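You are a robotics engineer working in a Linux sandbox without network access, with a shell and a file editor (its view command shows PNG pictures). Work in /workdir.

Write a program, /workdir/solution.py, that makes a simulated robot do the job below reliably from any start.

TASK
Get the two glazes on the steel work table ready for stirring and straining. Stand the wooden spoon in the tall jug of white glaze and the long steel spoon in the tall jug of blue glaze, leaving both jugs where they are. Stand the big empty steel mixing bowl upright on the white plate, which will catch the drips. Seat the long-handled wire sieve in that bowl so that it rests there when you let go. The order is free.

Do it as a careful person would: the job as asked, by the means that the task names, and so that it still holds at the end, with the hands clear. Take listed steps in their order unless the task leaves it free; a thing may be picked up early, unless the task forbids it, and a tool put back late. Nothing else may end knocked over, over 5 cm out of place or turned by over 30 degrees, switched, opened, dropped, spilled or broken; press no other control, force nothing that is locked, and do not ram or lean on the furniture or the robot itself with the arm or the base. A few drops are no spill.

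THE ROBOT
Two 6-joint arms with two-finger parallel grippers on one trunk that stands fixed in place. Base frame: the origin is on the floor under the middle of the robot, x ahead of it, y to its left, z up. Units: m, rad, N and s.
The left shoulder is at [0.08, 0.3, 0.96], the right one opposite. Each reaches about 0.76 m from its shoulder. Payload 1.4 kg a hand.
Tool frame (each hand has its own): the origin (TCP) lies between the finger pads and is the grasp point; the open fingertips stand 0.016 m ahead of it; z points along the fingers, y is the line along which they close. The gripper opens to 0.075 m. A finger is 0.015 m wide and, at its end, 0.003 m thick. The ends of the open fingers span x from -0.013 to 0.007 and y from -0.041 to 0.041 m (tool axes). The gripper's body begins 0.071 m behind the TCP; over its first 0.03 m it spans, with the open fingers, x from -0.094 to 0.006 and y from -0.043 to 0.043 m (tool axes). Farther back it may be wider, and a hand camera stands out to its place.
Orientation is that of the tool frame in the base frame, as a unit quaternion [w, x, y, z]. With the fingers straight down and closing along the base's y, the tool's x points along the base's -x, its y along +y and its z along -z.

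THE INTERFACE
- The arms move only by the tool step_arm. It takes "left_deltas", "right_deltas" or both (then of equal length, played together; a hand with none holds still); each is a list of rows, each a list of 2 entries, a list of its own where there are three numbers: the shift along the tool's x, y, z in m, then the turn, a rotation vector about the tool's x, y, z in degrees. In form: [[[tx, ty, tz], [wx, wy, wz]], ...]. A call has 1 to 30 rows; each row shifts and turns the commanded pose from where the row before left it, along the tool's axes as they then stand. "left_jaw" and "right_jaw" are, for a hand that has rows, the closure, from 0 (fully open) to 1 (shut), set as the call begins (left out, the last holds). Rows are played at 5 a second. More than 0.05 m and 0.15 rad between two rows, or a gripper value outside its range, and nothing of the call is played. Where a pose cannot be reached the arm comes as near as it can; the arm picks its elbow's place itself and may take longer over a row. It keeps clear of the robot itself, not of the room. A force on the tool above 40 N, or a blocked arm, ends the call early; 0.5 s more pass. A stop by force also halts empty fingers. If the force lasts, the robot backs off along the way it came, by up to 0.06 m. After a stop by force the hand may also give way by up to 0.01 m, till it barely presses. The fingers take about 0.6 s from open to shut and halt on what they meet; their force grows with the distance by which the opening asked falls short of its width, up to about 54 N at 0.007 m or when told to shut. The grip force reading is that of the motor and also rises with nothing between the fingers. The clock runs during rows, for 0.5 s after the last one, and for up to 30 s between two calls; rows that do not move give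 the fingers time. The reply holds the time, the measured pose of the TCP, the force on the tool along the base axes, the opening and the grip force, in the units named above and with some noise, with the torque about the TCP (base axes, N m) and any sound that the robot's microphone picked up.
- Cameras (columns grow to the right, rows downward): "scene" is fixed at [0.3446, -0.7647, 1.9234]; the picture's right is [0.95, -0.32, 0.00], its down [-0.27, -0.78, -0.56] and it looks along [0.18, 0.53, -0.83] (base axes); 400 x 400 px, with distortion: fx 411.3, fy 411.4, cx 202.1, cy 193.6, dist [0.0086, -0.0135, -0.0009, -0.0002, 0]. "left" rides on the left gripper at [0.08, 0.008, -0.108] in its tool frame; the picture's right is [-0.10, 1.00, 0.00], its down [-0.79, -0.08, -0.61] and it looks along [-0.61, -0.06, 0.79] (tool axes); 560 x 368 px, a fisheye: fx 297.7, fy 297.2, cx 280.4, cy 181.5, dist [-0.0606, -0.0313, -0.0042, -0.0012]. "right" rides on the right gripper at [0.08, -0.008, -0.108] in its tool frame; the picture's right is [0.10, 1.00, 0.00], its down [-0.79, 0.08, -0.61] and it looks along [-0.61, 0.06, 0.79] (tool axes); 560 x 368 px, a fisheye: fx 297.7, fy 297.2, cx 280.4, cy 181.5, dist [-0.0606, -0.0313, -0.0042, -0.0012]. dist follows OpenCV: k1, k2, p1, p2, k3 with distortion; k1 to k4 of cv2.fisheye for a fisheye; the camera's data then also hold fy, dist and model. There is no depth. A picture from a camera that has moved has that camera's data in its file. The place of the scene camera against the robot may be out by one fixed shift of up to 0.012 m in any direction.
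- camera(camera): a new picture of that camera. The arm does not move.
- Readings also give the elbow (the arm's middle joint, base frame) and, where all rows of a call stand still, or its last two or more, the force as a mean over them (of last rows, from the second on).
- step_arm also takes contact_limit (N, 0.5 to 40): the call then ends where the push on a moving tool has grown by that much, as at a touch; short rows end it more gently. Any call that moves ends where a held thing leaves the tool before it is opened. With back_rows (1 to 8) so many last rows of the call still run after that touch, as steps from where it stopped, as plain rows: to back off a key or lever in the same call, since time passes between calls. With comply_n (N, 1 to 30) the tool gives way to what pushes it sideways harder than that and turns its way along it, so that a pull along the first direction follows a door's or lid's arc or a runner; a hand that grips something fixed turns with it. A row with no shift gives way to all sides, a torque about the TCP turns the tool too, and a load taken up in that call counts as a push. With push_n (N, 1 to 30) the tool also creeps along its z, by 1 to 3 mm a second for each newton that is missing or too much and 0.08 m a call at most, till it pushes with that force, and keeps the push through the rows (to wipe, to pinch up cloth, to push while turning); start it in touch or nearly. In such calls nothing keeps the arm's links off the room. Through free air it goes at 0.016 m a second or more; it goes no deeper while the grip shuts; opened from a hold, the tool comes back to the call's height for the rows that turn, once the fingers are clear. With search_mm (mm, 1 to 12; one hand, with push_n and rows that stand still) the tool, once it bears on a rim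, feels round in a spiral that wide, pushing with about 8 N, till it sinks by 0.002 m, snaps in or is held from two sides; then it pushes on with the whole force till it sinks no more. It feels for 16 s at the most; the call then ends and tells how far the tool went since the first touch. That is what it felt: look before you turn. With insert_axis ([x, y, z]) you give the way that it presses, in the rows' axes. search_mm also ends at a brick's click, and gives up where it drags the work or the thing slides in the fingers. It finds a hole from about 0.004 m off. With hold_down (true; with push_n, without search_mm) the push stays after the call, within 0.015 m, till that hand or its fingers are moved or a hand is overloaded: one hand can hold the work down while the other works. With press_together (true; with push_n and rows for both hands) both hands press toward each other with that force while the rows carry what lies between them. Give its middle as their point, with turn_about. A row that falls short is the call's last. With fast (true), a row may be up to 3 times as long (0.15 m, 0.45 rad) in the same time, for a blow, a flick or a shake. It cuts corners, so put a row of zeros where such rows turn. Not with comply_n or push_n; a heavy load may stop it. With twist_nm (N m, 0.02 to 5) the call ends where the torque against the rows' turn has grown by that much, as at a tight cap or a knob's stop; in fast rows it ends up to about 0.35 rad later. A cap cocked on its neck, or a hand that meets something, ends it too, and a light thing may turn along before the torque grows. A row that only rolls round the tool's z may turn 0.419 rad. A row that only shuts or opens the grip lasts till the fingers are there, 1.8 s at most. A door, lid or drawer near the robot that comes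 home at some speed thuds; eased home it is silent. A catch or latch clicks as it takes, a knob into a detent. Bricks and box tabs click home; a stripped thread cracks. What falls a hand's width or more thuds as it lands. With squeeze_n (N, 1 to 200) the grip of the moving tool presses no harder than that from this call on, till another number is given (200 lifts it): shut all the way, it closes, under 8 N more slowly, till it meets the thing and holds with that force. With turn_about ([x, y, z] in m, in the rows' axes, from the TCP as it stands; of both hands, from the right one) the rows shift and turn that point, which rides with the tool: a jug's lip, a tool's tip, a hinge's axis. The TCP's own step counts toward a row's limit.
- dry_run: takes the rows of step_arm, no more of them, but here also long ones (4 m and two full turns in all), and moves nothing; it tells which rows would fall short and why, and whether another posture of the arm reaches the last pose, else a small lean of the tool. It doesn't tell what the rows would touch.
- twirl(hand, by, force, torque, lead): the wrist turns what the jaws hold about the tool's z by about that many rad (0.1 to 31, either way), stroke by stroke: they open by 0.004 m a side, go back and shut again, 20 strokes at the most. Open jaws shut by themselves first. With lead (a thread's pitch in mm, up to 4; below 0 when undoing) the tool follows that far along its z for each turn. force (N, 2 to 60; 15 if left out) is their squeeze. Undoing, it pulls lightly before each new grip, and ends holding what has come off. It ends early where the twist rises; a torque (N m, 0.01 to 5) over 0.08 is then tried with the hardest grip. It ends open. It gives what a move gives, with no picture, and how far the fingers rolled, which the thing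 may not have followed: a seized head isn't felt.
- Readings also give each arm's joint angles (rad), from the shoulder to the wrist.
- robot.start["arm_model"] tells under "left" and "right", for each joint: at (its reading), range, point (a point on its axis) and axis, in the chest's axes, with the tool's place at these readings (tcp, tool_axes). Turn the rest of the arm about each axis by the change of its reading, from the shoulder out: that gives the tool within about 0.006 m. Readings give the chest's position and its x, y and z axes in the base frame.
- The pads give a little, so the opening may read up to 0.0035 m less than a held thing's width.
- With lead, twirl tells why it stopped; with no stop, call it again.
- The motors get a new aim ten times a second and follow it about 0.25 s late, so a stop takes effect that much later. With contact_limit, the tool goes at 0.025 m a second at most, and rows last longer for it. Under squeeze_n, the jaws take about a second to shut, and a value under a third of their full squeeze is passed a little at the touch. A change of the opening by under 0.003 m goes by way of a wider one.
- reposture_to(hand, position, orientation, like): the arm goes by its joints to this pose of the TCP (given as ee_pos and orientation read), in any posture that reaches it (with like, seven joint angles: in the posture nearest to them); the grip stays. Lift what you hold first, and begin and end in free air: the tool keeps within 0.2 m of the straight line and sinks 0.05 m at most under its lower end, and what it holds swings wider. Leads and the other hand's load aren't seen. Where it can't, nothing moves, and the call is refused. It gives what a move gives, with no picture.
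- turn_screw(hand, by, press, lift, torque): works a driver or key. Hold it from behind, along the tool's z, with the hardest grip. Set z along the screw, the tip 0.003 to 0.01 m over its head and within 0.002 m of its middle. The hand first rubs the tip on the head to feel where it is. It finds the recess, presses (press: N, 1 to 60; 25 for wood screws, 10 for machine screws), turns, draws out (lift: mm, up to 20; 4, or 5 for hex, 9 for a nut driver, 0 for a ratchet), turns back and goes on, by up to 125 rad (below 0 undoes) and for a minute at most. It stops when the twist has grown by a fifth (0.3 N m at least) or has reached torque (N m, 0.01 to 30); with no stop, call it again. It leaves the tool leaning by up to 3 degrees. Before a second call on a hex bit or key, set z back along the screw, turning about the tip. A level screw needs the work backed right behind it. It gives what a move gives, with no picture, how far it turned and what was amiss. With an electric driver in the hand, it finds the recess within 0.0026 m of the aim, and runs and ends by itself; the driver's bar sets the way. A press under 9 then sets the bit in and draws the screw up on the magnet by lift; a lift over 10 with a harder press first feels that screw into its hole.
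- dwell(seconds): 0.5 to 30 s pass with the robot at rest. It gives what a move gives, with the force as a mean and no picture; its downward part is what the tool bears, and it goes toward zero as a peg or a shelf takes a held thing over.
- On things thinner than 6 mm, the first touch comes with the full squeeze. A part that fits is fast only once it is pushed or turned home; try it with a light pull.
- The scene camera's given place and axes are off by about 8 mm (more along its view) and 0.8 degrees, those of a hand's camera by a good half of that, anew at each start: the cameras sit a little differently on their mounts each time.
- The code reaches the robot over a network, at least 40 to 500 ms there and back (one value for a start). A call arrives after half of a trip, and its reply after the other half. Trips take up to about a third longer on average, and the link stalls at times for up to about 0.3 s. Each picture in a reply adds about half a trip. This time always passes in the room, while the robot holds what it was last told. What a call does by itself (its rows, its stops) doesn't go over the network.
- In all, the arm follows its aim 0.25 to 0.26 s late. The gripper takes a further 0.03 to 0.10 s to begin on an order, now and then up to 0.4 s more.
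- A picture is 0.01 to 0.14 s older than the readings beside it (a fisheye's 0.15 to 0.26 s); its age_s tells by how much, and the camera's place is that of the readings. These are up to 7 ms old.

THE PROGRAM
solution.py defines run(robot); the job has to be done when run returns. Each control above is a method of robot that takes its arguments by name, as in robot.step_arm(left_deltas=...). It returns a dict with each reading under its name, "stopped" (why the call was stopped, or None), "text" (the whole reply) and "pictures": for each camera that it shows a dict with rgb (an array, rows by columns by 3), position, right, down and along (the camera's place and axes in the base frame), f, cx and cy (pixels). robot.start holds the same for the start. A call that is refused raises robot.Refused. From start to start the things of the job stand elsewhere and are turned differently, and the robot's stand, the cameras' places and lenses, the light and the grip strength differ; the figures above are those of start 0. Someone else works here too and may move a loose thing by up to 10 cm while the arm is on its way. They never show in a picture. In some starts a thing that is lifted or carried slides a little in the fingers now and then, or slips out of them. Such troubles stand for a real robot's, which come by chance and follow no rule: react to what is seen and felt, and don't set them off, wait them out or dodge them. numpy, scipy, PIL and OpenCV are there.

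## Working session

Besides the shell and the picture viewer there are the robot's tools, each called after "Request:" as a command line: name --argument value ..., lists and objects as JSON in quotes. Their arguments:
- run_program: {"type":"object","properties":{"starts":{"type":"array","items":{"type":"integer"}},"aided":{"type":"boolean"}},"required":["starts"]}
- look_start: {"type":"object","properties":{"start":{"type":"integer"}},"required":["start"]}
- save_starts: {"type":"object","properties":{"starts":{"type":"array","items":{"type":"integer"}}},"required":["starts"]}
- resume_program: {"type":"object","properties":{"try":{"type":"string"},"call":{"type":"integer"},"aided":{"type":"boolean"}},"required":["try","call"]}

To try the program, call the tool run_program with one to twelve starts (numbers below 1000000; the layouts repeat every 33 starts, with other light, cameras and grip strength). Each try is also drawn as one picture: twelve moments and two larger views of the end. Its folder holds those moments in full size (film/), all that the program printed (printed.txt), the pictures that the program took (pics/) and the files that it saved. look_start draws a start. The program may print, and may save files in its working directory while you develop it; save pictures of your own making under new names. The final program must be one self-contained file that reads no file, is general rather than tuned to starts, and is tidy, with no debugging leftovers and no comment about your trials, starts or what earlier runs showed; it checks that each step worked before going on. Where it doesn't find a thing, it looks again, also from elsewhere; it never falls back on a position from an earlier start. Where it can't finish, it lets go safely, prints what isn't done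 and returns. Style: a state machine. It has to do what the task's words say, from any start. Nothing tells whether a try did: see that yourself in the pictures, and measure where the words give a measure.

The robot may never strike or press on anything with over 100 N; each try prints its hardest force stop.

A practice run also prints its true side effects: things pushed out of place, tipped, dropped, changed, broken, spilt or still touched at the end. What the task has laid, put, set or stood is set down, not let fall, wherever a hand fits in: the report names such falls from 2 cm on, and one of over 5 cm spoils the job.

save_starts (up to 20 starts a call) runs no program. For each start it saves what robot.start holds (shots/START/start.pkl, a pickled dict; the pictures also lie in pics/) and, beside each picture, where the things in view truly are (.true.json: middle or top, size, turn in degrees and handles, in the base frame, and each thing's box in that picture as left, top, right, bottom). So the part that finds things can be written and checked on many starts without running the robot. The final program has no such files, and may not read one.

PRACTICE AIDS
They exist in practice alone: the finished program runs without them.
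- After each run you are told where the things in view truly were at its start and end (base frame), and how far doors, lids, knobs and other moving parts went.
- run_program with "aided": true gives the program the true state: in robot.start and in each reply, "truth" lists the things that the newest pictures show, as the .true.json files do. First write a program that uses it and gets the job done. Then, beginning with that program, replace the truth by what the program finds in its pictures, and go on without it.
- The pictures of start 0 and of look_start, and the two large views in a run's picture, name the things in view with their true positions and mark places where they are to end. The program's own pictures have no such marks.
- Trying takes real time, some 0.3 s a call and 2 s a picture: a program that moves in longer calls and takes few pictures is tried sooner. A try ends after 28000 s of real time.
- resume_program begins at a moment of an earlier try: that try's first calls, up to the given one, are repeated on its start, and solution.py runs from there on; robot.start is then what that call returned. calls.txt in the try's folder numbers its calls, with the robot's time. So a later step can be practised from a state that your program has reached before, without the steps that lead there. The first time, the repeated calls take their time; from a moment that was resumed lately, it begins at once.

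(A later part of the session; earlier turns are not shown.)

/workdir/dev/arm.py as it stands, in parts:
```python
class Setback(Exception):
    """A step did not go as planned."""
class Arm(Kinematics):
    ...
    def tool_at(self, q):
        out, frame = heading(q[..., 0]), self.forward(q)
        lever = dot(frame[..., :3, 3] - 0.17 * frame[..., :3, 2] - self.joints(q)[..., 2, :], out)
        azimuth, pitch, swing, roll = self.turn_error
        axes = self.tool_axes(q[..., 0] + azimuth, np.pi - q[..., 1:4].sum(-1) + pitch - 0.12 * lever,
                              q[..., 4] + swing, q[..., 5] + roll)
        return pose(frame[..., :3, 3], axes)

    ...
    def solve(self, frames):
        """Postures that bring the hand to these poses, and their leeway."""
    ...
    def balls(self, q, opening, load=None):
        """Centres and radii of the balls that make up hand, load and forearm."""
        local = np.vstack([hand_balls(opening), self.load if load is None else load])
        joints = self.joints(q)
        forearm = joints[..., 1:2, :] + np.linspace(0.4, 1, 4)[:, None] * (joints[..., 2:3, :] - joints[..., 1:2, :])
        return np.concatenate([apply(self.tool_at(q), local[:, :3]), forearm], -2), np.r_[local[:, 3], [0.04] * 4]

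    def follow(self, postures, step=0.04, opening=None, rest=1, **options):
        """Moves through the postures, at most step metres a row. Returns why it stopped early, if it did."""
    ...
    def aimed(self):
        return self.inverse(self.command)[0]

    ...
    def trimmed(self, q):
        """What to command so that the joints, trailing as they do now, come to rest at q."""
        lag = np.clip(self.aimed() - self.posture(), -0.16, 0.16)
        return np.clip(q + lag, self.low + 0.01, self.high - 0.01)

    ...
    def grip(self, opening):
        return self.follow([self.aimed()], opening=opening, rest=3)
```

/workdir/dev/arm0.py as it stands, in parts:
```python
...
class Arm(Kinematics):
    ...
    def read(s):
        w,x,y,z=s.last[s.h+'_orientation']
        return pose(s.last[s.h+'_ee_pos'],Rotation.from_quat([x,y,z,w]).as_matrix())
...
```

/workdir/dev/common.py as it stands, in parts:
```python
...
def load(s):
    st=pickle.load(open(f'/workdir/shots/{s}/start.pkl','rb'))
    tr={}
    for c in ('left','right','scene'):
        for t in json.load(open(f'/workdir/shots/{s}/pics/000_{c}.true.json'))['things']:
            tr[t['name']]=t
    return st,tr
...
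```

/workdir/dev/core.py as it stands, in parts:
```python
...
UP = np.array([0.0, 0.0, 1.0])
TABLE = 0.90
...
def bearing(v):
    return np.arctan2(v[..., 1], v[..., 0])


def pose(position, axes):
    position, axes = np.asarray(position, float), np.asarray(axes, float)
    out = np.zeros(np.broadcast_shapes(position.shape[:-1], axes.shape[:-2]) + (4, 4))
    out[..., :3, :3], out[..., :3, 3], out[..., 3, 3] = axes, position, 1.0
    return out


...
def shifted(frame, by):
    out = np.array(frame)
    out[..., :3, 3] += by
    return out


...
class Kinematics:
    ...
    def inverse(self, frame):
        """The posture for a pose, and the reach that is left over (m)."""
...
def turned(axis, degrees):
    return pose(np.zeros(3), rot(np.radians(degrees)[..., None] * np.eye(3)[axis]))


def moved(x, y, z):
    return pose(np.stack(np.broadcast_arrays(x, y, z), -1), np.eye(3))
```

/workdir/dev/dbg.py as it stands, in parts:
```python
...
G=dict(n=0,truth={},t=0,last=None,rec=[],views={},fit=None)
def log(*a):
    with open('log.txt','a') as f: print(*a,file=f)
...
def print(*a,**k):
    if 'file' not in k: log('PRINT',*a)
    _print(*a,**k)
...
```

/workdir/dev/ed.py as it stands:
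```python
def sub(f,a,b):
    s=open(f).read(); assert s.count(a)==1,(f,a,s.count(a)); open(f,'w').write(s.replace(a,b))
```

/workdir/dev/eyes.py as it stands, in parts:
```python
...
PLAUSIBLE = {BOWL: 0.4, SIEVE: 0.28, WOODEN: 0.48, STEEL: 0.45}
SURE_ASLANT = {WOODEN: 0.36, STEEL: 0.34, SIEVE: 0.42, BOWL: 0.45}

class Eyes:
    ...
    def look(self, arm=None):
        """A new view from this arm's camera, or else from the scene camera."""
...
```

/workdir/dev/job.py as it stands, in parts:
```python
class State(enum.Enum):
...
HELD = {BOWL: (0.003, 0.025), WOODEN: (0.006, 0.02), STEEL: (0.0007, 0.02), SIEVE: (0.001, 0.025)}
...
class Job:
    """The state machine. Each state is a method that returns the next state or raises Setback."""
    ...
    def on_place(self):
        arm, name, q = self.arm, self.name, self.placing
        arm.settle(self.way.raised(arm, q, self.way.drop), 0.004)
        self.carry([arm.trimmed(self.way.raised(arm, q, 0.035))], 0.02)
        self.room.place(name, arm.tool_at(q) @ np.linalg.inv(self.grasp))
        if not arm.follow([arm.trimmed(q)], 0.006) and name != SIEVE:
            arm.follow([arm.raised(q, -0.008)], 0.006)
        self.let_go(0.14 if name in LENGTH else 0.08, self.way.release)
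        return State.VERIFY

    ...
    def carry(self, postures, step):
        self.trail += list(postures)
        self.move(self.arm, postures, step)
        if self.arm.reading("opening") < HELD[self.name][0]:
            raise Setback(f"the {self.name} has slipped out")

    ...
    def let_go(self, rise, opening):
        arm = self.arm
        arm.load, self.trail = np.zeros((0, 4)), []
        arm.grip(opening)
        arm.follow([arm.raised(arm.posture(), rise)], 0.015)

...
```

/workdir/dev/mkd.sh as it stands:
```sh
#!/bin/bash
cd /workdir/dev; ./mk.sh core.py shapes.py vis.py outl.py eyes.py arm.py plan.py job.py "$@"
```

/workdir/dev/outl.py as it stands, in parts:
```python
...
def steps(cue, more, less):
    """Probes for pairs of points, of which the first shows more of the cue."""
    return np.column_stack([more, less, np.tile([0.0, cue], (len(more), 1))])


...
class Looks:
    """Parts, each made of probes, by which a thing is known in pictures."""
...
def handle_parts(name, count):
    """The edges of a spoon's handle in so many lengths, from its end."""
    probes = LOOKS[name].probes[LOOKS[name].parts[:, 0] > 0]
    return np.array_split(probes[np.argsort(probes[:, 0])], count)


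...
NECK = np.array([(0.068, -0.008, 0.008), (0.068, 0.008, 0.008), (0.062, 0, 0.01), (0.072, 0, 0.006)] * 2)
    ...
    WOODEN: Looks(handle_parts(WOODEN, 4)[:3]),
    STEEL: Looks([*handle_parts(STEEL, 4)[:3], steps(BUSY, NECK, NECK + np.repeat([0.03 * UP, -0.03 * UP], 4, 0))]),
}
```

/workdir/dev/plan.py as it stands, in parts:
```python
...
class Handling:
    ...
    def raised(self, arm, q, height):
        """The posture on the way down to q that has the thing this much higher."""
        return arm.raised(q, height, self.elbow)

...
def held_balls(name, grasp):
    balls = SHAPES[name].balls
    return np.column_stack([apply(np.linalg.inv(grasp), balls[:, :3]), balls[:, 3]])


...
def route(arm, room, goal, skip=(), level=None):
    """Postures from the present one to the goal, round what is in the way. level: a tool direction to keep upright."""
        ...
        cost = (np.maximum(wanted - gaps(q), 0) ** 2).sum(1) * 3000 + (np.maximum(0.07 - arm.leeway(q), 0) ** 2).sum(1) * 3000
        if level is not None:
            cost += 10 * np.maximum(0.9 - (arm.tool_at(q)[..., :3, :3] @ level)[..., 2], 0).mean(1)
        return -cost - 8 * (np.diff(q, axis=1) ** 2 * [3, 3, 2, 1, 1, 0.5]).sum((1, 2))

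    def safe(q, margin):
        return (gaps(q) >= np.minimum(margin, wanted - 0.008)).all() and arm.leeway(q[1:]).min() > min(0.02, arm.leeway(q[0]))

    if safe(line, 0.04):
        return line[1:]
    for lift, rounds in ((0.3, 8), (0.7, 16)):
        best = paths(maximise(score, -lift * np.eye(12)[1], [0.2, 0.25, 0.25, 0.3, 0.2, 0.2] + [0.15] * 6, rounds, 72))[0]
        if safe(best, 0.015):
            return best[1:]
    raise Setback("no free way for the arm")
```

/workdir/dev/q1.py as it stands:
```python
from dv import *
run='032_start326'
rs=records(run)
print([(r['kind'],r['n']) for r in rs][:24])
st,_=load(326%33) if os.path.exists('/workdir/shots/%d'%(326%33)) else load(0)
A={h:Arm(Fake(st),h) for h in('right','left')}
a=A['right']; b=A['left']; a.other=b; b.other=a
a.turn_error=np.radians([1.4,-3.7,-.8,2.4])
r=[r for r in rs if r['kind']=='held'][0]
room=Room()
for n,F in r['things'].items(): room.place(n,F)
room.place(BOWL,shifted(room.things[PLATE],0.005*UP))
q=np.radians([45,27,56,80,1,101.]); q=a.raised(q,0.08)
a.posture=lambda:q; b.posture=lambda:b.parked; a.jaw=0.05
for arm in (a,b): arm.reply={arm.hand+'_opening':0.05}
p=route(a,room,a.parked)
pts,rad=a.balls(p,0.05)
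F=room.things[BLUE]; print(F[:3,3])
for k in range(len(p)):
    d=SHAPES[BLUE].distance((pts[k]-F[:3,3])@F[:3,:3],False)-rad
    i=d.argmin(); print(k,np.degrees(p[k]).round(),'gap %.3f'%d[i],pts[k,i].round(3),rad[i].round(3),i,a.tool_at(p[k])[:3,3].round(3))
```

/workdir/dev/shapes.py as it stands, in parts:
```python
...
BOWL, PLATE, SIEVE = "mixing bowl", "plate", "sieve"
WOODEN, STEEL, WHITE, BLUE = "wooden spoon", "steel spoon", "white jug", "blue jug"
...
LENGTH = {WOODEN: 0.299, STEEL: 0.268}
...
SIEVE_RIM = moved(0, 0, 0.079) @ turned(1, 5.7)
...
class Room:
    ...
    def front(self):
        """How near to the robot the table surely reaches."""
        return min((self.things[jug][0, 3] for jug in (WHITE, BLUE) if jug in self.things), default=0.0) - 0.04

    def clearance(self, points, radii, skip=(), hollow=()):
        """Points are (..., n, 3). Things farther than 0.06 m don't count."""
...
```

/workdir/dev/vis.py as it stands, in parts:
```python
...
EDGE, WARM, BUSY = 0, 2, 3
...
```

```bash
cd /workdir/dev && python3 - <<'E'
from ed import sub
sub('outl.py','''    STEEL: Looks([*handle_parts(STEEL, 4)[:3], steps(BUSY, NECK, NECK + np.repeat([0.03 * UP, -0.03 * UP], 4, 0))]),''','''    STEEL: Looks([handle_parts(STEEL, 4)[0], np.vstack(handle_parts(STEEL, 4)[1:3]),
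                  steps(BUSY, NECK, NECK + np.repeat([0.03 * UP, -0.03 * UP], 4, 0))]),''')
sub('eyes.py','STEEL: 0.34, SIEVE: 0.42','STEEL: 0.27, SIEVE: 0.42')
E
cat > probe98.py <<'E'

import pickle
np.set_printoptions(precision=3,suppress=True,linewidth=200)
def run(robot):
    s=robot.start
    print({k:v for k,v in s.items() if k not in('pictures','arm_model','truth','text')})
    print([ (t['name'],t['centre'],t['yaw']) for t in s.get('truth',[])])
    print('arm_model' in s, list(s.get('pictures',{})))
    for c in ('scene','right','left'): robot.camera(camera=c)
E
./mkd.sh probe98.py
```

```text
(no output)
```

Request:
resume_program --try "032_start326" --call 98 --aided true

```text
start 326: the program crashed; ended at 198 s after 0 calls; force stops 0; side effects: none; picture: runs/033_start326/film.png
truly, at the start (base frame, m): wooden spoon middle [0.41, -0.48, 0.908], turned 90.0 degrees; white glaze jug middle [0.432, -0.251, 1.002], turned -75.0 degrees; serving spoon middle [0.47, -0.5, 0.911], turned 90.0 degrees; blue glaze jug middle [0.442, -0.118, 1.0], turned 16.0 degrees; steel mixing bowl middle [0.6, -0.5, 0.962], turned 90.0 degrees; plate top [0.465, 0.11, 0.905], turned 90.0 degrees; sieve middle [0.461, 0.434, 0.946], turned 90.0 degrees; teal gel colour middle [0.428, -0.697, 0.956], turned 85.0 degrees; lid middle [0.428, -0.697, 1.008], turned 85.0 degrees; egg yellow gel colour middle [0.44, -0.749, 0.956], turned 100.0 degrees; lid middle [0.44, -0.749, 1.008], turned 100.0 degrees; white gel colour middle [0.428, -0.801, 0.956], turned 115.0 degrees; lid middle [0.428, -0.801, 1.008], turned 115.0 degrees; gold cake board middle [0.515, 0.74, 0.901], turned 90.0 degrees; utensil crock middle [0.49, -0.94, 0.98],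 turned 90.0 degrees; white plate middle [0.465, 0.11, 0.913], turned 90.0 degrees
truly, at the end (base frame, m): wooden spoon middle [0.41, -0.48, 0.908], turned 90.0 degrees; white glaze jug middle [0.432, -0.251, 1.002], turned -75.0 degrees; serving spoon middle [0.47, -0.5, 0.911], turned 90.0 degrees; blue glaze jug middle [0.442, -0.118, 1.0], turned 16.0 degrees; steel mixing bowl middle [0.47, 0.119, 0.967], turned 145.0 degrees; plate top [0.465, 0.11, 0.905], turned 90.0 degrees; sieve middle [0.461, 0.434, 0.946], turned 90.0 degrees; large sponge crumb middle [0.442, -0.038, 0.904], turned 110.0 degrees; white plate middle [0.465, 0.11, 0.913], turned 90.0 degrees; blue glazed cake middle [0.737, -0.116, 0.981], turned 90.0 degrees; small cake ring middle [0.744, -0.108, 0.929], turned 90.0 degrees
truly, parts that move: glucose pump slides from 0 (shut) to 22 (open) mm: -0 at the start, -0 to -0 on the way, -0 at the end
{'stopped': None, 'time_s': 197.7, 'left_ee_pos': [0.3381, 0.4649, 1.3175], 'left_orientation': [0.628, 0.357, 0.681, 0.122], 'left_ft_force': [0.4, -0.1, 0.5], 'left_moment': [0.01, 0.01, 0.06], 'left_opening': 0.004, 'left_grasp_force': 0.1, 'left_joint angles': [-0.993, -0.066, 0.0, 0.967, 1.251, 0.337, -1.23], 'left_elbow': [0.061, 0.3019, 1.2231], 'right_ee_pos': [0.3499, 0.0531, 1.0584], 'right_orientation': [0.065, 0.456, 0.857, 0.233], 'right_ft_force': [1.8, 1.4, 0.7], 'right_moment': [0.04, 0.02, 0.03], 'right_opening': 0.05, 'right_grasp_force': 0.1, 'right_joint angles': [0.785, 0.26, 0.0, 1.347, 1.047, 1.56, 1.766], 'right_elbow': [0.122, -0.2379, 1.2151], "right joints allow a turn about the tool's z of": [0.175, -4.014], 'chest position': [0.0001, 0.0001, 0.9599], 'chest axes': [[1.0, 0.0, 0.0], [0.0, 1.0, 0.0], [0.0, 0.0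, 1.0]]}
Traceback (most recent call last):
  File "solution.py", line 1546, in run
    print([ (t['name'],t['centre'],t['yaw']) for t in s.get('truth',[])])
                       ~^^^^^^^^^^
KeyError: 'centre'
```

```bash
cd /workdir/dev && python3 - <<'E'
s=open('q1.py').read()
s=s.replace("q=np.radians([45,27,56,80,1,101.]); q=a.raised(q,0.08)","q=a.inverse(pose([0.3499, 0.0531, 1.0584],Rotation.from_quat(np.roll([0.065, 0.456, 0.857, 0.233],-1)).as_matrix()))[0]; print(np.degrees(q),a.tool_at(np.radians([45,27,56,80,1,101.]))[:3,3])")
s=s.replace("p=route(a,room,a.parked)","p=np.vstack([q,route(a,room,a.parked)])[:10]")
open('q1.py','w').write(s)
E
OMP_NUM_THREADS=1 python3 q1.py; python3 -c "
import json;d=json.load(open('/workdir/shots/0/pics/000_scene.true.json'))
for t in d['things']:
    if 'jug' in t['name']: print(t)"
```

```text
[('search', 49), ('search', 49), ('search', 49), ('search', 49), ('search', 49), ('search', 49), ('search', 49), ('bottles', 50), ('recheck', 54), ('recheck', 57), ('search', 75), ('recheck', 79), ('recheck', 82), ('held', 90), ('recheck', 90), ('search', 115), ('recheck', 119), ('recheck', 122), ('search', 145), ('recheck', 149), ('recheck', 152), ('search', 177), ('recheck', 181), ('recheck', 185)]
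[ 44.93  14.85  63.52  73.65   0.69 101.13] [0.36 0.06 1.  ]
[ 0.46 -0.11  0.9 ]
0 [ 45.  15.  64.  74.   1. 101.] gap 0.036 [ 0.38 -0.04  1.12] 0.005 39 [0.35 0.05 1.06]
1 [41. 13. 61. 74.  5. 95.] gap 0.034 [ 0.36 -0.06  1.11] 0.012 37 [0.36 0.04 1.09]
2 [37. 12. 59. 74.  9. 88.] gap 0.027 [ 0.38 -0.07  1.13] 0.012 37 [0.37 0.02 1.11]
3 [34. 11. 57. 75. 12. 81.] gap 0.029 [ 0.38 -0.06  1.13] 0.008 29 [0.38 0.01 1.13]
4 [30.  9. 56. 75. 16. 74.] gap 0.033 [ 0.39 -0.06  1.14] 0.006 26 [ 0.39 -0.01  1.15]
5 [26.  8. 54. 75. 19. 67.] gap 0.037 [ 0.4  -0.05  1.14] 0.002 20 [ 0.39 -0.04  1.17]
6 [22.  7. 53. 76. 23. 60.] gap 0.048 [ 0.41 -0.07  1.15] 0.002 20 [ 0.4  -0.06  1.18]
7 [18.  6. 51. 76. 26. 53.] gap 0.059 [ 0.4  -0.09  1.16] 0.002 19 [ 0.4  -0.08  1.19]
8 [13.  5. 50. 77. 29. 46.] gap 0.070 [ 0.41 -0.11  1.18] 0.002 19 [ 0.41 -0.11  1.21]
9 [ 9.  5. 49. 77. 32. 39.] gap 0.079 [ 0.41 -0.14  1.18] 0.002 19 [ 0.41 -0.13  1.21]
{'name': 'white glaze jug', 'centre': [0.482, -0.201, 1.002], 'size': [0.172, 0.135, 0.203], 'yaw': -75.0, 'tilt': 0, 'foot_top_z': [0.9, 1.103], 'box': [162, 171, 218, 250]}
{'name': 'blue glaze jug', 'centre': [0.492, -0.068, 1.0], 'size': [0.164, 0.127, 0.2], 'yaw': 16.0, 'tilt': 0, 'foot_top_z': [0.9, 1.1], 'box': [148, 126, 205, 201]}
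```

View /workdir/runs/033_start326/film.png

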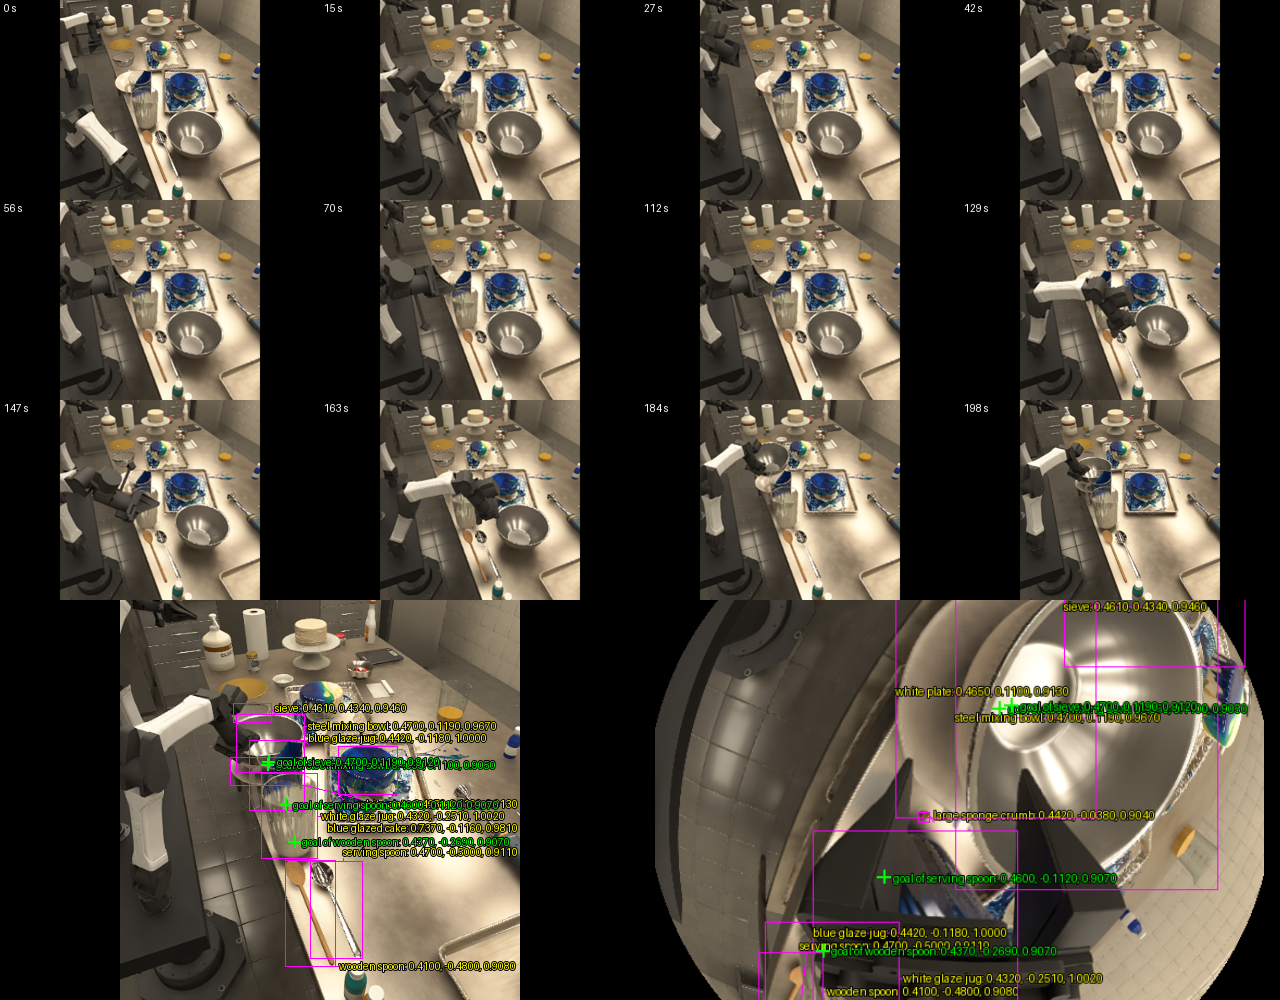

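```bash
cd /workdir/dev && python3 - <<'E'
from ed import sub
sub('job.py','self.let_go(0.14 if name in LENGTH else 0.08, self.way.release)','self.let_go(0.14, self.way.release)')
sub('plan.py','''    if safe(line, 0.04):
        return line[1:]
''','''    def commands(q):
        return (t * q + (1 - t) * arm.trimmed(q))[1:]

    if safe(line, 0.04):
        return commands(line)
''')
sub('plan.py','''            return best[1:]
''','''            return commands(best)
''')
E
cat drop.py only_sieve.py; cat l3.sh; grep -n "route(" job.py; grep -l "overhang\|RIGHT" ../runs/029*/log.txt | head; grep -H "PRINT\|END" ../runs/029*/log.txt | cut -c1-170 | head -50
```

```text
# development: let the sieve go on purpose, to practise the recovery
_carry=Job.carry; D=dict(done=0,stage=None,count=0,rng=None)
def _oc(s):
    if D['rng'] is None: D['rng']=np.random.default_rng(int(abs(s.arm.home[:3,3]).sum()*1e5))
    D['count']=0; D['stage']=D['rng'].choice([1,2,2,3,3]) if s.name==SIEVE and D['done']<3 else None
wrap(Job,'on_carry',lambda *a:None,_oc)
def carry(s,postures,step):
    D['count']+=1
    if D['count']!=D['stage']: return _carry(s,postures,step)
    D['done']+=1; D['stage']=None; f=D['rng'].uniform(0.2,1.0)
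    P=np.array([s.arm.aimed(),*postures]); k=f*(len(P)-1); i=int(k); P=[*P[1:i+1],P[i]+(k-i)*(P[min(i+1,len(P)-1)]-P[i])]
    _carry(s,P,step); s.eyes.look(); t=G['truth'][SIEVE]; log('  DROP stage',D['count'],'%.2f'%f,t['centre'],t['yaw'],t['tilt'])
    s.arm.grip(0.032); s.arm.grip(0.032); s.eyes.look(); t=G['truth'][SIEVE]; log('  DROPPED',t['centre'],t['yaw'],t['tilt'],'age',G['n']-t['n'])
    s.arm.grip(0.0); raise Setback('dropped on purpose')
Job.carry=carry
# development: leave the spoons alone
def _skip(s,r,b,*a): s.tries[WOODEN]=s.tries[STEEL]=MOST_TRIES
wrap(Job,'__init__',_skip)
#!/bin/bash
# log excerpt: run from-pattern count
./l2.sh ../runs/$1/log.txt | sed -E 's/ at \[[^]]*\] yaw [-0-9]+//; s/stopped in row ([0-9]+) \((right|left) hand\): the held thing left.*/row \1 LEFT TOOL/; s/ h \[[^]]*\]//; s/ seen [0-9]+//; s/ tilt 0//g' | grep -v "^PRINT.*LEFT TOOL" | awk -v p="$2" -v n="$3" '$0~p&&!s{s=1} s&&c<n{print;c++}'
243:            self.carry(route(arm, self.room, self.way.raised(arm, self.placing, self.way.drop + 0.03), (name,), level), 0.03)
312:            self.move(arm.other, route(arm.other, self.room, arm.other.parked))
314:        self.move(arm, route(arm, self.room, posture), opening=opening)
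../runs/029_start200/log.txt:PRINT CARRY: dropped on purpose
../runs/029_start200/log.txt:PRINT CARRY: dropped on purpose
../runs/029_start200/log.txt:PRINT CARRY: dropped on purpose
../runs/029_start200/log.txt:PRINT Not done: the wooden spoon is not seen in the white jug.
../runs/029_start200/log.txt:PRINT Not done: the steel spoon is not seen in the blue jug.
../runs/029_start200/log.txt:END 261 530.0 {'wooden spoon': 8, 'steel spoon': 8, 'mixing bowl': 1, 'sieve': 4} cpu 67
../runs/029_start204/log.txt:PRINT CARRY: dropped on purpose
../runs/029_start204/log.txt:PRINT CARRY: dropped on purpose
../runs/029_start204/log.txt:PRINT CARRY: dropped on purpose
../runs/029_start204/log.txt:PRINT Not done: the wooden spoon is not seen in the white jug.
../runs/029_start204/log.txt:PRINT Not done: the steel spoon is not seen in the blue jug.
../runs/029_start204/log.txt:END 261 516.5 {'wooden spoon': 8, 'steel spoon': 8, 'mixing bowl': 1, 'sieve': 4} cpu 70
../runs/029_start211/log.txt:PRINT CARRY: dropped on purpose
../runs/029_start211/log.txt:PRINT CARRY: dropped on purpose
../runs/029_start211/log.txt:PRINT CARRY: dropped on purpose
../runs/029_start211/log.txt:PRINT LOCATE: the sieve is nowhere to be seen
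../runs/029_start211/log.txt:PRINT LOCATE: the sieve is nowhere to be seen
../runs/029_start211/log.txt:PRINT Not done: the wooden spoon is not seen in the white jug.
../runs/029_start211/log.txt:PRINT Not done: the steel spoon is not seen in the blue jug.
../runs/029_start211/log.txt:PRINT Not done: the sieve is not seen in the mixing bowl.
../runs/029_start211/log.txt:END 336 621.6 {'wooden spoon': 8, 'steel spoon': 8, 'mixing bowl': 1, 'sieve': 9} cpu 95
../runs/029_start215/log.txt:PRINT CARRY: dropped on purpose
../runs/029_start215/log.txt:PRINT Not done: the wooden spoon is not seen in the white jug.
../runs/029_start215/log.txt:PRINT Not done: the steel spoon is not seen in the blue jug.
../runs/029_start215/log.txt:END 212 430.9 {'wooden spoon': 8, 'steel spoon': 8, 'mixing bowl': 1, 'sieve': 2} cpu 72
../runs/029_start223/log.txt:PRINT CARRY: dropped on purpose
../runs/029_start223/log.txt:PRINT APPROACH: no way to take hold of the sieve
../runs/029_start223/log.txt:PRINT APPROACH: no way to take hold of the sieve
../runs/029_start223/log.txt:PRINT APPROACH: no way to take hold of the sieve
../runs/029_start223/log.txt:PRINT APPROACH: no way to take hold of the sieve
../runs/029_start223/log.txt:PRINT APPROACH: no way to take hold of the sieve
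../runs/029_start223/log.txt:PRINT APPROACH: no way to take hold of the sieve
../runs/029_start223/log.txt:PRINT APPROACH: no way to take hold of the sieve
../runs/029_start223/log.txt:PRINT Not done: the wooden spoon is not seen in the white jug.
../runs/029_start223/log.txt:PRINT Not done: the steel spoon is not seen in the blue jug.
../runs/029_start223/log.txt:PRINT Not done: the sieve is not seen in the mixing bowl.
../runs/029_start223/log.txt:END 243 463.2 {'wooden spoon': 8, 'steel spoon': 8, 'mixing bowl': 1, 'sieve': 8} cpu 79
../runs/029_start225/log.txt:PRINT CARRY: dropped on purpose
../runs/029_start225/log.txt:PRINT CARRY: dropped on purpose
../runs/029_start225/log.txt:PRINT CARRY: dropped on purpose
../runs/029_start225/log.txt:PRINT Not done: the wooden spoon is not seen in the white jug.
../runs/029_start225/log.txt:PRINT Not done: the steel spoon is not seen in the blue jug.
../runs/029_start225/log.txt:END 261 518.2 {'wooden spoon': 8, 'steel spoon': 8, 'mixing bowl': 1, 'sieve': 4} cpu 72
../runs/029_start228/log.txt:PRINT CARRY: dropped on purpose
../runs/029_start228/log.txt:PRINT AIM: the sieve is not where it was
../runs/029_start228/log.txt:PRINT GRASP: the fingers have not shut on the sieve
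../runs/029_start228/log.txt:PRINT LOCATE: the sieve is nowhere to be seen
../runs/029_start228/log.txt:PRINT LOCATE: the sieve is nowhere to be seen
../runs/029_start228/log.txt:PRINT Not done: the wooden spoon is not seen in the white jug.
../runs/029_start228/log.txt:PRINT Not done: the steel spoon is not seen in the blue jug.
```

```bash
cd /workdir/dev && grep -H "DROP" ../runs/029_start22[38]/log.txt; grep -h "search sieve\|search blue" ../runs/029_start22[38]/log.txt | cut -c1-200 | head -12
cat > edge.py <<'E'
# development: leave the sieve at the table's edge, to practise righting it
_draw=Job.draw_in; D=dict(done=0)
def draw_in(s):
    if D['done'] or not s.way.target: return _draw(s)
    D['done']=1; arm,room=s.arm,s.room
    now=room.things[SIEVE]; start=np.degrees(bearing(now[:3,0])); part=np.linspace(0,1,9); best=None
    for yaw in (180,170,190,160,200,150,210,140,220):
        d=(yaw-start+180)%360-180
        ways=moved(now[0,3]+(room.front()+0.022-now[0,3])*part,now[1,3],TABLE+0.02)@turned(2,start+part*d)
        q,lw=arm.solve(ways@s.grasp)
        gap=room.clearance(*arm.balls(q,0.01,held_balls(SIEVE,s.grasp)),skip=(SIEVE,)).min()
        if lw.min()>0.03 and gap>0.0: best=q; break
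    log('  EDGE',yaw,best is not None)
    if best is None: return _draw(s)
    s.carry(arm.trimmed(best),0.012); room.things[SIEVE]=shifted(ways[-1],-0.02*UP)
    arm.grip(0.04); arm.follow([arm.raised(arm.aimed(),0.1)],0.02); arm.grip(0.0); s.eyes.look(); t=G['truth'][SIEVE]; log('  LEFT',t['centre'],t['yaw'],t['tilt'],'age',G['n']-t['n'])
    raise Setback('left at the edge on purpose')
Job.draw_in=draw_in
E
./mkd.sh dbg.py only_sieve.py edge.py; cd ..; OMP_NUM_THREADS=1 python3 -c "import solution; print('ok')"
```

```text
../runs/029_start223/log.txt:  DROP stage 3 0.47 [0.523, 0.445, 1.151] 117.0 20
../runs/029_start223/log.txt:  DROPPED [0.444, 0.552, 0.916] -159.0 59 age 0
../runs/029_start228/log.txt:  DROP stage 1 0.81 [0.476, 0.52, 0.95] 156.0 8
../runs/029_start228/log.txt:  DROPPED [0.46, 0.523, 0.932] 163.0 25 age 0
  search blue jug True 0.46 at [ 0.509 -0.012  0.9  ] yaw 16 tilt 0 ERR [-1.  1.  0.] true yaw 16 tilt 0 age 0 3.4s
  search sieve True 0.55 at [0.583 0.53  0.9  ] yaw 176 tilt 0 ERR [-4. -1.  1.] h [-3. -0.  0.] true yaw 176 tilt 0 age 0 3.4s
  search sieve True 0.49 at [0.508 0.573 0.952] yaw -165 tilt 64 ERR [-3. 11.  5.] h [-3. 20.  3.] true yaw -152 tilt 64 age 0 4.4s
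  search sieve True 0.51 at [0.508 0.573 0.951] yaw -154 tilt 64 ERR [-1.  3.  5.] h [-1.  2.  3.] true yaw -152 tilt 64 age 0 4.8s
  search sieve True 0.49 at [0.509 0.574 0.951] yaw -155 tilt 64 ERR [-1.  4.  4.] h [-0.  4.  3.] true yaw -152 tilt 64 age 0 4.7s
  search sieve True 0.43 at [0.508 0.57  0.955] yaw -167 tilt 64 ERR [-3.  9.  7.] h [-3. 20.  4.] true yaw -152 tilt 64 age 0 4.7s
  search sieve True 0.50 at [0.508 0.572 0.953] yaw -154 tilt 64 ERR [-2.  2.  7.] h [-1.  2.  5.] true yaw -152 tilt 64 age 0 4.9s
  search sieve True 0.52 at [0.508 0.572 0.953] yaw -154 tilt 64 ERR [-2.  2.  6.] h [-0.  1.  5.] true yaw -152 tilt 64 age 0 5.3s
  search sieve True 0.51 at [0.508 0.572 0.953] yaw -154 tilt 64 ERR [-1.  2.  6.] h [-0.  2.  5.] true yaw -152 tilt 64 age 0 5.0s
  search blue jug True 0.48 at [ 0.51  -0.065  0.9  ] yaw 16 tilt 0 ERR [-0. -2.  0.] true yaw 16 tilt 0 age 0 3.2s
  search sieve True 0.49 at [0.459 0.532 0.9  ] yaw -155 tilt 0 ERR [-7.  3.  1.] h [-7.  2.  0.] true yaw -155 tilt 0 age 0 3.5s
  search sieve False 0.35 at [0.436 0.539 0.922] yaw -100 tilt 33 ERR [  1. -25.  15.] h [ 27. -76.  55.] true yaw -139 tilt 64 age 0 4.8s
ok
```

Request:
run_program --starts '[223,228,200,204]' --aided true

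```text
start 223: the program ran to its end; ended at 580 s after 326 calls; force stops 0; side effects: none; picture: runs/034_start223/film.png
truly, at the start (base frame, m): wooden spoon middle [0.46, -0.38, 0.908], turned 90.0 degrees; white glaze jug middle [0.482, -0.151, 1.002], turned -75.0 degrees; serving spoon middle [0.52, -0.4, 0.911], turned 90.0 degrees; blue glaze jug middle [0.492, -0.018, 1.0], turned 16.0 degrees; steel mixing bowl middle [0.65, -0.4, 0.962], turned 90.0 degrees; plate top [0.515, 0.21, 0.905], turned 90.0 degrees; sieve middle [0.526, 0.535, 0.946], turned 176.0 degrees; teal gel colour middle [0.478, -0.597, 0.956], turned 85.0 degrees; white plate middle [0.515, 0.21, 0.913], turned 90.0 degrees; egg yellow gel colour middle [0.49, -0.649, 0.956], turned 100.0 degrees; lid middle [0.478, -0.597, 1.008], turned 85.0 degrees; white gel colour middle [0.478, -0.701, 0.956], turned 115.0 degrees; lid middle [0.49, -0.649, 1.008], turned 100.0 degrees; lid middle [0.478, -0.701, 1.008], turned 115.0 degrees; red rubber spatula middle [0.534, -0.817, 1.02], turned 101.0 degrees; utensil crock middle [0.54, -0.84, 0.98], turned 90.0 degrees
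truly, at the end (base frame, m): wooden spoon middle [0.46, -0.38, 0.908], turned 90.0 degrees; white glaze jug middle [0.482, -0.151, 1.002], turned -75.0 degrees; serving spoon middle [0.52, -0.4, 0.911], turned 90.0 degrees; blue glaze jug middle [0.492, -0.018, 1.0], turned 16.0 degrees; steel mixing bowl middle [0.515, 0.213, 0.967], turned 138.0 degrees; plate top [0.515, 0.21, 0.905], turned 90.0 degrees; sieve middle [0.398, 0.555, 0.039], turned 33.0 degrees; lid middle [0.478, -0.597, 1.008], turned 85.0 degrees; lid middle [0.49, -0.649, 1.008], turned 100.0 degrees; lid middle [0.478, -0.701, 1.008], turned 115.0 degrees; teal gel colour middle [0.478, -0.597, 0.956], turned 85.0 degrees; egg yellow gel colour middle [0.49, -0.649, 0.956], turned 100.0 degrees; white gel colour middle [0.478, -0.701, 0.956], turned 115.0 degrees
CARRY: left at the edge on purpose
LOCATE: the sieve is nowhere to be seen
LOCATE: the sieve is nowhere to be seen
LOCATE: the sieve is nowhere to be seen
Not done: the wooden spoon is not seen in the white jug.
Not done: the steel spoon is not seen in the blue jug.
Not done: the sieve is not seen in the mixing bowl.

start 228: the program ran to its end; ended at 624 s after 329 calls; force stops 0; side effects: sieve on the floor; sieve was dropped, not set down; picture: runs/034_start228/film.png
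truly, at the start (base frame, m): wooden spoon middle [0.46, -0.43, 0.908], turned 90.0 degrees; white glaze jug middle [0.482, -0.201, 1.002], turned -75.0 degrees; griddle stand middle [-1.065, -0.272, 0.325], turned 90.0 degrees; serving spoon middle [0.52, -0.45, 0.911], turned 90.0 degrees; blue glaze jug middle [0.492, -0.068, 1.0], turned 16.0 degrees; steel mixing bowl middle [0.65, -0.45, 0.962], turned 90.0 degrees; plate top [0.515, 0.16, 0.905], turned 90.0 degrees; sieve middle [0.411, 0.503, 0.946], turned -155.0 degrees; white plate middle [0.515, 0.16, 0.913], turned 90.0 degrees; teal gel colour middle [0.478, -0.647, 0.956], turned 85.0 degrees; large sponge crumb middle [0.492, 0.012, 0.904], turned 110.0 degrees; lid middle [0.478, -0.647, 1.008], turned 85.0 degrees; egg yellow gel colour middle [0.49, -0.699, 0.956], turned 100.0 degrees; lid middle [0.49, -0.699, 1.008], turned 100.0 degrees; white gel colour middle [0.478, -0.751, 0.956], turned 115.0 degrees; lid middle [0.478, -0.751, 1.008], turned 115.0 degrees
truly, at the end (base frame, m): wooden spoon middle [0.46, -0.43, 0.908], turned 90.0 degrees; white glaze jug middle [0.482, -0.201, 1.002], turned -75.0 degrees; griddle stand middle [-1.065, -0.272, 0.325], turned 90.0 degrees; serving spoon middle [0.52, -0.45, 0.911], turned 90.0 degrees; blue glaze jug middle [0.492, -0.068, 1.0], turned 16.0 degrees; steel mixing bowl middle [0.516, 0.173, 0.967], turned 124.0 degrees; plate top [0.515, 0.16, 0.905], turned 90.0 degrees; sieve middle [0.322, 0.538, 0.029], turned 0.0 degrees; lid middle [0.478, -0.647, 1.008], turned 85.0 degrees; lid middle [0.49, -0.699, 1.008], turned 100.0 degrees; teal gel colour middle [0.478, -0.647, 0.956], turned 85.0 degrees; lid middle [0.478, -0.751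, 1.008], turned 115.0 degrees
CARRY: left at the edge on purpose
LOCATE: the sieve is nowhere to be seen
LOCATE: the sieve is nowhere to be seen
LOCATE: the sieve is nowhere to be seen
Not done: the wooden spoon is not seen in the white jug.
Not done: the steel spoon is not seen in the blue jug.
Not done: the sieve is not seen in the mixing bowl.

start 200: the program ran to its end; ended at 672 s after 328 calls; force stops 0; side effects: sieve on the floor; sieve was dropped, not set down; picture: runs/034_start200/film.png
truly, at the start (base frame, m): wooden spoon middle [0.46, -0.38, 0.908], turned 90.0 degrees; white glaze jug middle [0.482, -0.151, 1.002], turned -75.0 degrees; serving spoon middle [0.52, -0.4, 0.911], turned 90.0 degrees; blue glaze jug middle [0.492, -0.018, 1.0], turned 16.0 degrees; steel mixing bowl middle [0.65, -0.4, 0.962], turned 90.0 degrees; plate top [0.515, 0.21, 0.905], turned 90.0 degrees; sieve middle [0.419, 0.556, 0.946], turned -172.0 degrees; teal gel colour middle [0.478, -0.597, 0.956], turned 85.0 degrees; white plate middle [0.515, 0.21, 0.913], turned 90.0 degrees; egg yellow gel colour middle [0.49, -0.649, 0.956], turned 100.0 degrees; lid middle [0.478, -0.597, 1.008], turned 85.0 degrees; white gel colour middle [0.478, -0.701, 0.956], turned 115.0 degrees; lid middle [0.49, -0.649, 1.008], turned 100.0 degrees; lid middle [0.478, -0.701, 1.008], turned 115.0 degrees; red rubber spatula middle [0.534, -0.817, 1.02], turned 101.0 degrees; utensil crock middle [0.54, -0.84, 0.98], turned 90.0 degrees
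truly, at the end (base frame, m): wooden spoon middle [0.46, -0.38, 0.908], turned 90.0 degrees; white glaze jug middle [0.482, -0.151, 1.002], turned -75.0 degrees; serving spoon middle [0.52, -0.4, 0.911], turned 90.0 degrees; blue glaze jug middle [0.492, -0.018, 1.0], turned 16.0 degrees; steel mixing bowl middle [0.514, 0.216, 0.967], turned 139.0 degrees; sieve middle [0.274, 0.503, 0.029], turned 9.0 degrees; lid middle [0.478, -0.597, 1.008], turned 85.0 degrees; lid middle [0.49, -0.649, 1.008], turned 100.0 degrees; lid middle [0.478, -0.701, 1.008], turned 115.0 degrees; teal gel colour middle [0.478, -0.597, 0.956], turned 85.0 degrees; egg yellow gel colour middle [0.49, -0.649, 0.956], turned 100.0 degrees
CARRY: left at the edge on purpose
LOCATE: the sieve is nowhere to be seen
LOCATE: the sieve is nowhere to be seen
LOCATE: the sieve is nowhere to be seen
Not done: the wooden spoon is not seen in the white jug.
Not done: the steel spoon is not seen in the blue jug.
Not done: the sieve is not seen in the mixing bowl.

start 204: the program ran to its end; ended at 659 s after 328 calls; force stops 0; side effects: sieve on the floor; sieve was dropped, not set down; picture: runs/034_start204/film.png
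truly, at the start (base frame, m): wooden spoon middle [0.46, -0.43, 0.908], turned 90.0 degrees; white glaze jug middle [0.482, -0.201, 1.002], turned -75.0 degrees; griddle stand middle [-1.065, -0.272, 0.325], turned 90.0 degrees; serving spoon middle [0.52, -0.45, 0.911], turned 90.0 degrees; blue glaze jug middle [0.492, -0.068, 1.0], turned 16.0 degrees; steel mixing bowl middle [0.65, -0.45, 0.962], turned 90.0 degrees; plate top [0.515, 0.16, 0.905], turned 90.0 degrees; sieve middle [0.528, 0.463, 0.946], turned 178.0 degrees; white plate middle [0.515, 0.16, 0.913], turned 90.0 degrees; teal gel colour middle [0.478, -0.647, 0.956], turned 85.0 degrees; large sponge crumb middle [0.492, 0.012, 0.904], turned 110.0 degrees; lid middle [0.478, -0.647, 1.008], turned 85.0 degrees; egg yellow gel colour middle [0.49, -0.699, 0.956], turned 100.0 degrees; lid middle [0.49, -0.699, 1.008], turned 100.0 degrees; white gel colour middle [0.478, -0.751, 0.956], turned 115.0 degrees; lid middle [0.478, -0.751, 1.008], turned 115.0 degrees
truly, at the end (base frame, m): wooden spoon middle [0.46, -0.43, 0.908], turned 90.0 degrees; white glaze jug middle [0.482, -0.201, 1.002], turned -75.0 degrees; griddle stand middle [-1.065, -0.272, 0.325], turned 90.0 degrees; serving spoon middle [0.52, -0.45, 0.911], turned 90.0 degrees; blue glaze jug middle [0.492, -0.068, 1.0], turned 16.0 degrees; steel mixing bowl middle [0.515, 0.164, 0.967], turned 134.0 degrees; plate top [0.515, 0.16, 0.905], turned 90.0 degrees; lid middle [0.478, -0.647, 1.008], turned 85.0 degrees; lid middle [0.49, -0.699, 1.008], turned 100.0 degrees; teal gel colour middle [0.478, -0.647, 0.956], turned 85.0 degrees; lid middle [0.478, -0.751, 1.008], turned 115.0 degrees
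CARRY: left at the edge on purpose
LOCATE: the sieve is nowhere to be seen
LOCATE: the sieve is nowhere to be seen
LOCATE: the sieve is nowhere to be seen
Not done: the wooden spoon is not seen in the white jug.
Not done: the steel spoon is not seen in the blue jug.
Not done: the sieve is not seen in the mixing bowl.
```

```bash
cd /workdir/dev && grep -H "EDGE\|LEFT\|search sieve" ../runs/034*/log.txt | cut -c1-190 | awk 'NR<=40' | grep -v "False 0.[012]"
```

```text
../runs/034_start200/log.txt:  search sieve True 0.79 at [0.478 0.557 0.9  ] yaw -172 tilt 0 ERR [-2. -7.  1.] h [-2. -7.  0.] true yaw -172 tilt 0 age 0 3.7s
../runs/034_start200/log.txt:  EDGE 180 True
../runs/034_start200/log.txt:  LEFT [0.274, 0.503, 0.029] 9.0 174 age 0
../runs/034_start200/log.txt:  search sieve False 0.30 at [0.546 0.814 0.959] yaw -145 tilt 71 ERR [221. 273. 888.] h [ 78. 226. 817.] true yaw 9 tilt 174 age 0 5.3s
../runs/034_start200/log.txt:  search sieve False 0.31 at [0.548 0.815 0.957] yaw -152 tilt 72 ERR [220. 280. 884.] h [ 75. 239. 813.] true yaw 9 tilt 174 age 0 7.5s
../runs/034_start204/log.txt:  search sieve True 0.50 at [0.585 0.458 0.9  ] yaw 178 tilt 0 ERR [-4. -3.  1.] h [-4. -3.  0.] true yaw 178 tilt 0 age 0 4.1s
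../runs/034_start204/log.txt:  EDGE 180 True
../runs/034_start204/log.txt:  LEFT [0.393, 0.486, 0.909] 162.0 73 age 0
../runs/034_start223/log.txt:  search sieve True 0.58 at [0.581 0.527 0.9  ] yaw 176 tilt 0 ERR [-6. -4.  1.] h [-6. -4.  0.] true yaw 176 tilt 0 age 0 3.5s
../runs/034_start223/log.txt:  EDGE 180 True
../runs/034_start223/log.txt:  LEFT [0.406, 0.544, 0.041] 38.0 23 age 0
../runs/034_start223/log.txt:  search sieve False 0.30 at [0.748 0.16  0.9  ] yaw -6 tilt 0 ERR [ 410. -401.  908.] h [ 428. -471.  935.] true yaw 33 tilt 15 age 0 5.0s
../runs/034_start223/log.txt:  search sieve False 0.31 at [0.75 0.16 0.9 ] yaw -5 tilt 0 ERR [ 413. -400.  908.] h [ 430. -471.  935.] true yaw 33 tilt 15 age 0 4.2s
../runs/034_start228/log.txt:  search sieve True 0.46 at [0.455 0.528 0.9  ] yaw -155 tilt 0 ERR [-12.  -1.   1.] h [-11.  -2.   0.] true yaw -155 tilt 0 age 0 3.6s
../runs/034_start228/log.txt:  EDGE 180 True
../runs/034_start228/log.txt:  LEFT [0.393, 0.55, 0.909] 162.0 72 age 0
../runs/034_start228/log.txt:  search sieve False 0.38 at [0.538 0.786 0.957] yaw -131 tilt 69 ERR [173. 199. 888.] h [ 32. 159. 820.] true yaw 0 tilt 174 age 0 5.6s
../runs/034_start228/log.txt:  search sieve False 0.40 at [0.538 0.789 0.954] yaw -132 tilt 65 ERR [169. 201. 890.] h [ 24. 157. 825.] true yaw 0 tilt 174 age 0 6.3s
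```

```bash
cd /workdir/dev && cat > edge.py <<'E'
# development: leave the sieve at the table's edge, to practise righting it
_draw=Job.draw_in; D=dict(done=0)
def draw_in(s):
    if D['done'] or not s.way.target: return _draw(s)
    D['done']=1; arm,room=s.arm,s.room
    now=room.things[SIEVE]; start=np.degrees(bearing(now[:3,0])); part=np.linspace(0,1,9); best=None
    for tilt,yaw in itertools.product((58,50,42,35),(200,160,180,210,150)):
        d=(yaw-start+180)%360-180; x=room.front()+0.008+0.0014*(64-tilt)
        ways=moved(now[0,3]+(x-now[0,3])*part,now[1,3],TABLE+0.088+0.015*np.sin(np.pi*part)**0.5)@turned(2,start+part*d)@turned(1,5.7+tilt*part**2)@np.linalg.inv(SIEVE_RIM)
        q,lw=arm.solve(ways@s.grasp)
        pts,rad=arm.balls(q,0.04)
        gap=min(room.clearance(*arm.balls(q,0.01,held_balls(SIEVE,s.grasp)),skip=(SIEVE,)).min(),(pts[...,2]-rad-TABLE).min())
        if lw.min()>0.03 and gap>0.0: best=q; break
    log('  EDGE',tilt,yaw,best is not None)
    if best is None: return _draw(s)
    s.carry(arm.trimmed(best),0.012); room.things[SIEVE]=moved(x,now[1,3],TABLE)@turned(2,yaw*1.0)
    arm.follow([arm.trimmed(best[-1])],0.004); s.eyes.look(); t=G['truth'][SIEVE]; log('  HELD',t['centre'],t['yaw'],t['tilt'])
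    arm.grip(0.02); arm.grip(0.05); arm.follow(arm.trimmed(arm.solve(shifted(ways[-1]@s.grasp,0.08*ways[-1,:3,2])[None])[0]),0.01); arm.grip(0.0); s.eyes.look(); t=G['truth'][SIEVE]; log('  LEFT',t['centre'],t['yaw'],t['tilt'],'age',G['n']-t['n'])
    raise Setback('left at the edge on purpose')
Job.draw_in=draw_in
_review=Job.on_review
Job.on_review=lambda s:State.FINISH
E
./mkd.sh dbg.py only_sieve.py edge.py; cd ..; OMP_NUM_THREADS=1 python3 -c "import solution; print('ok')"
```

```text
ok
```

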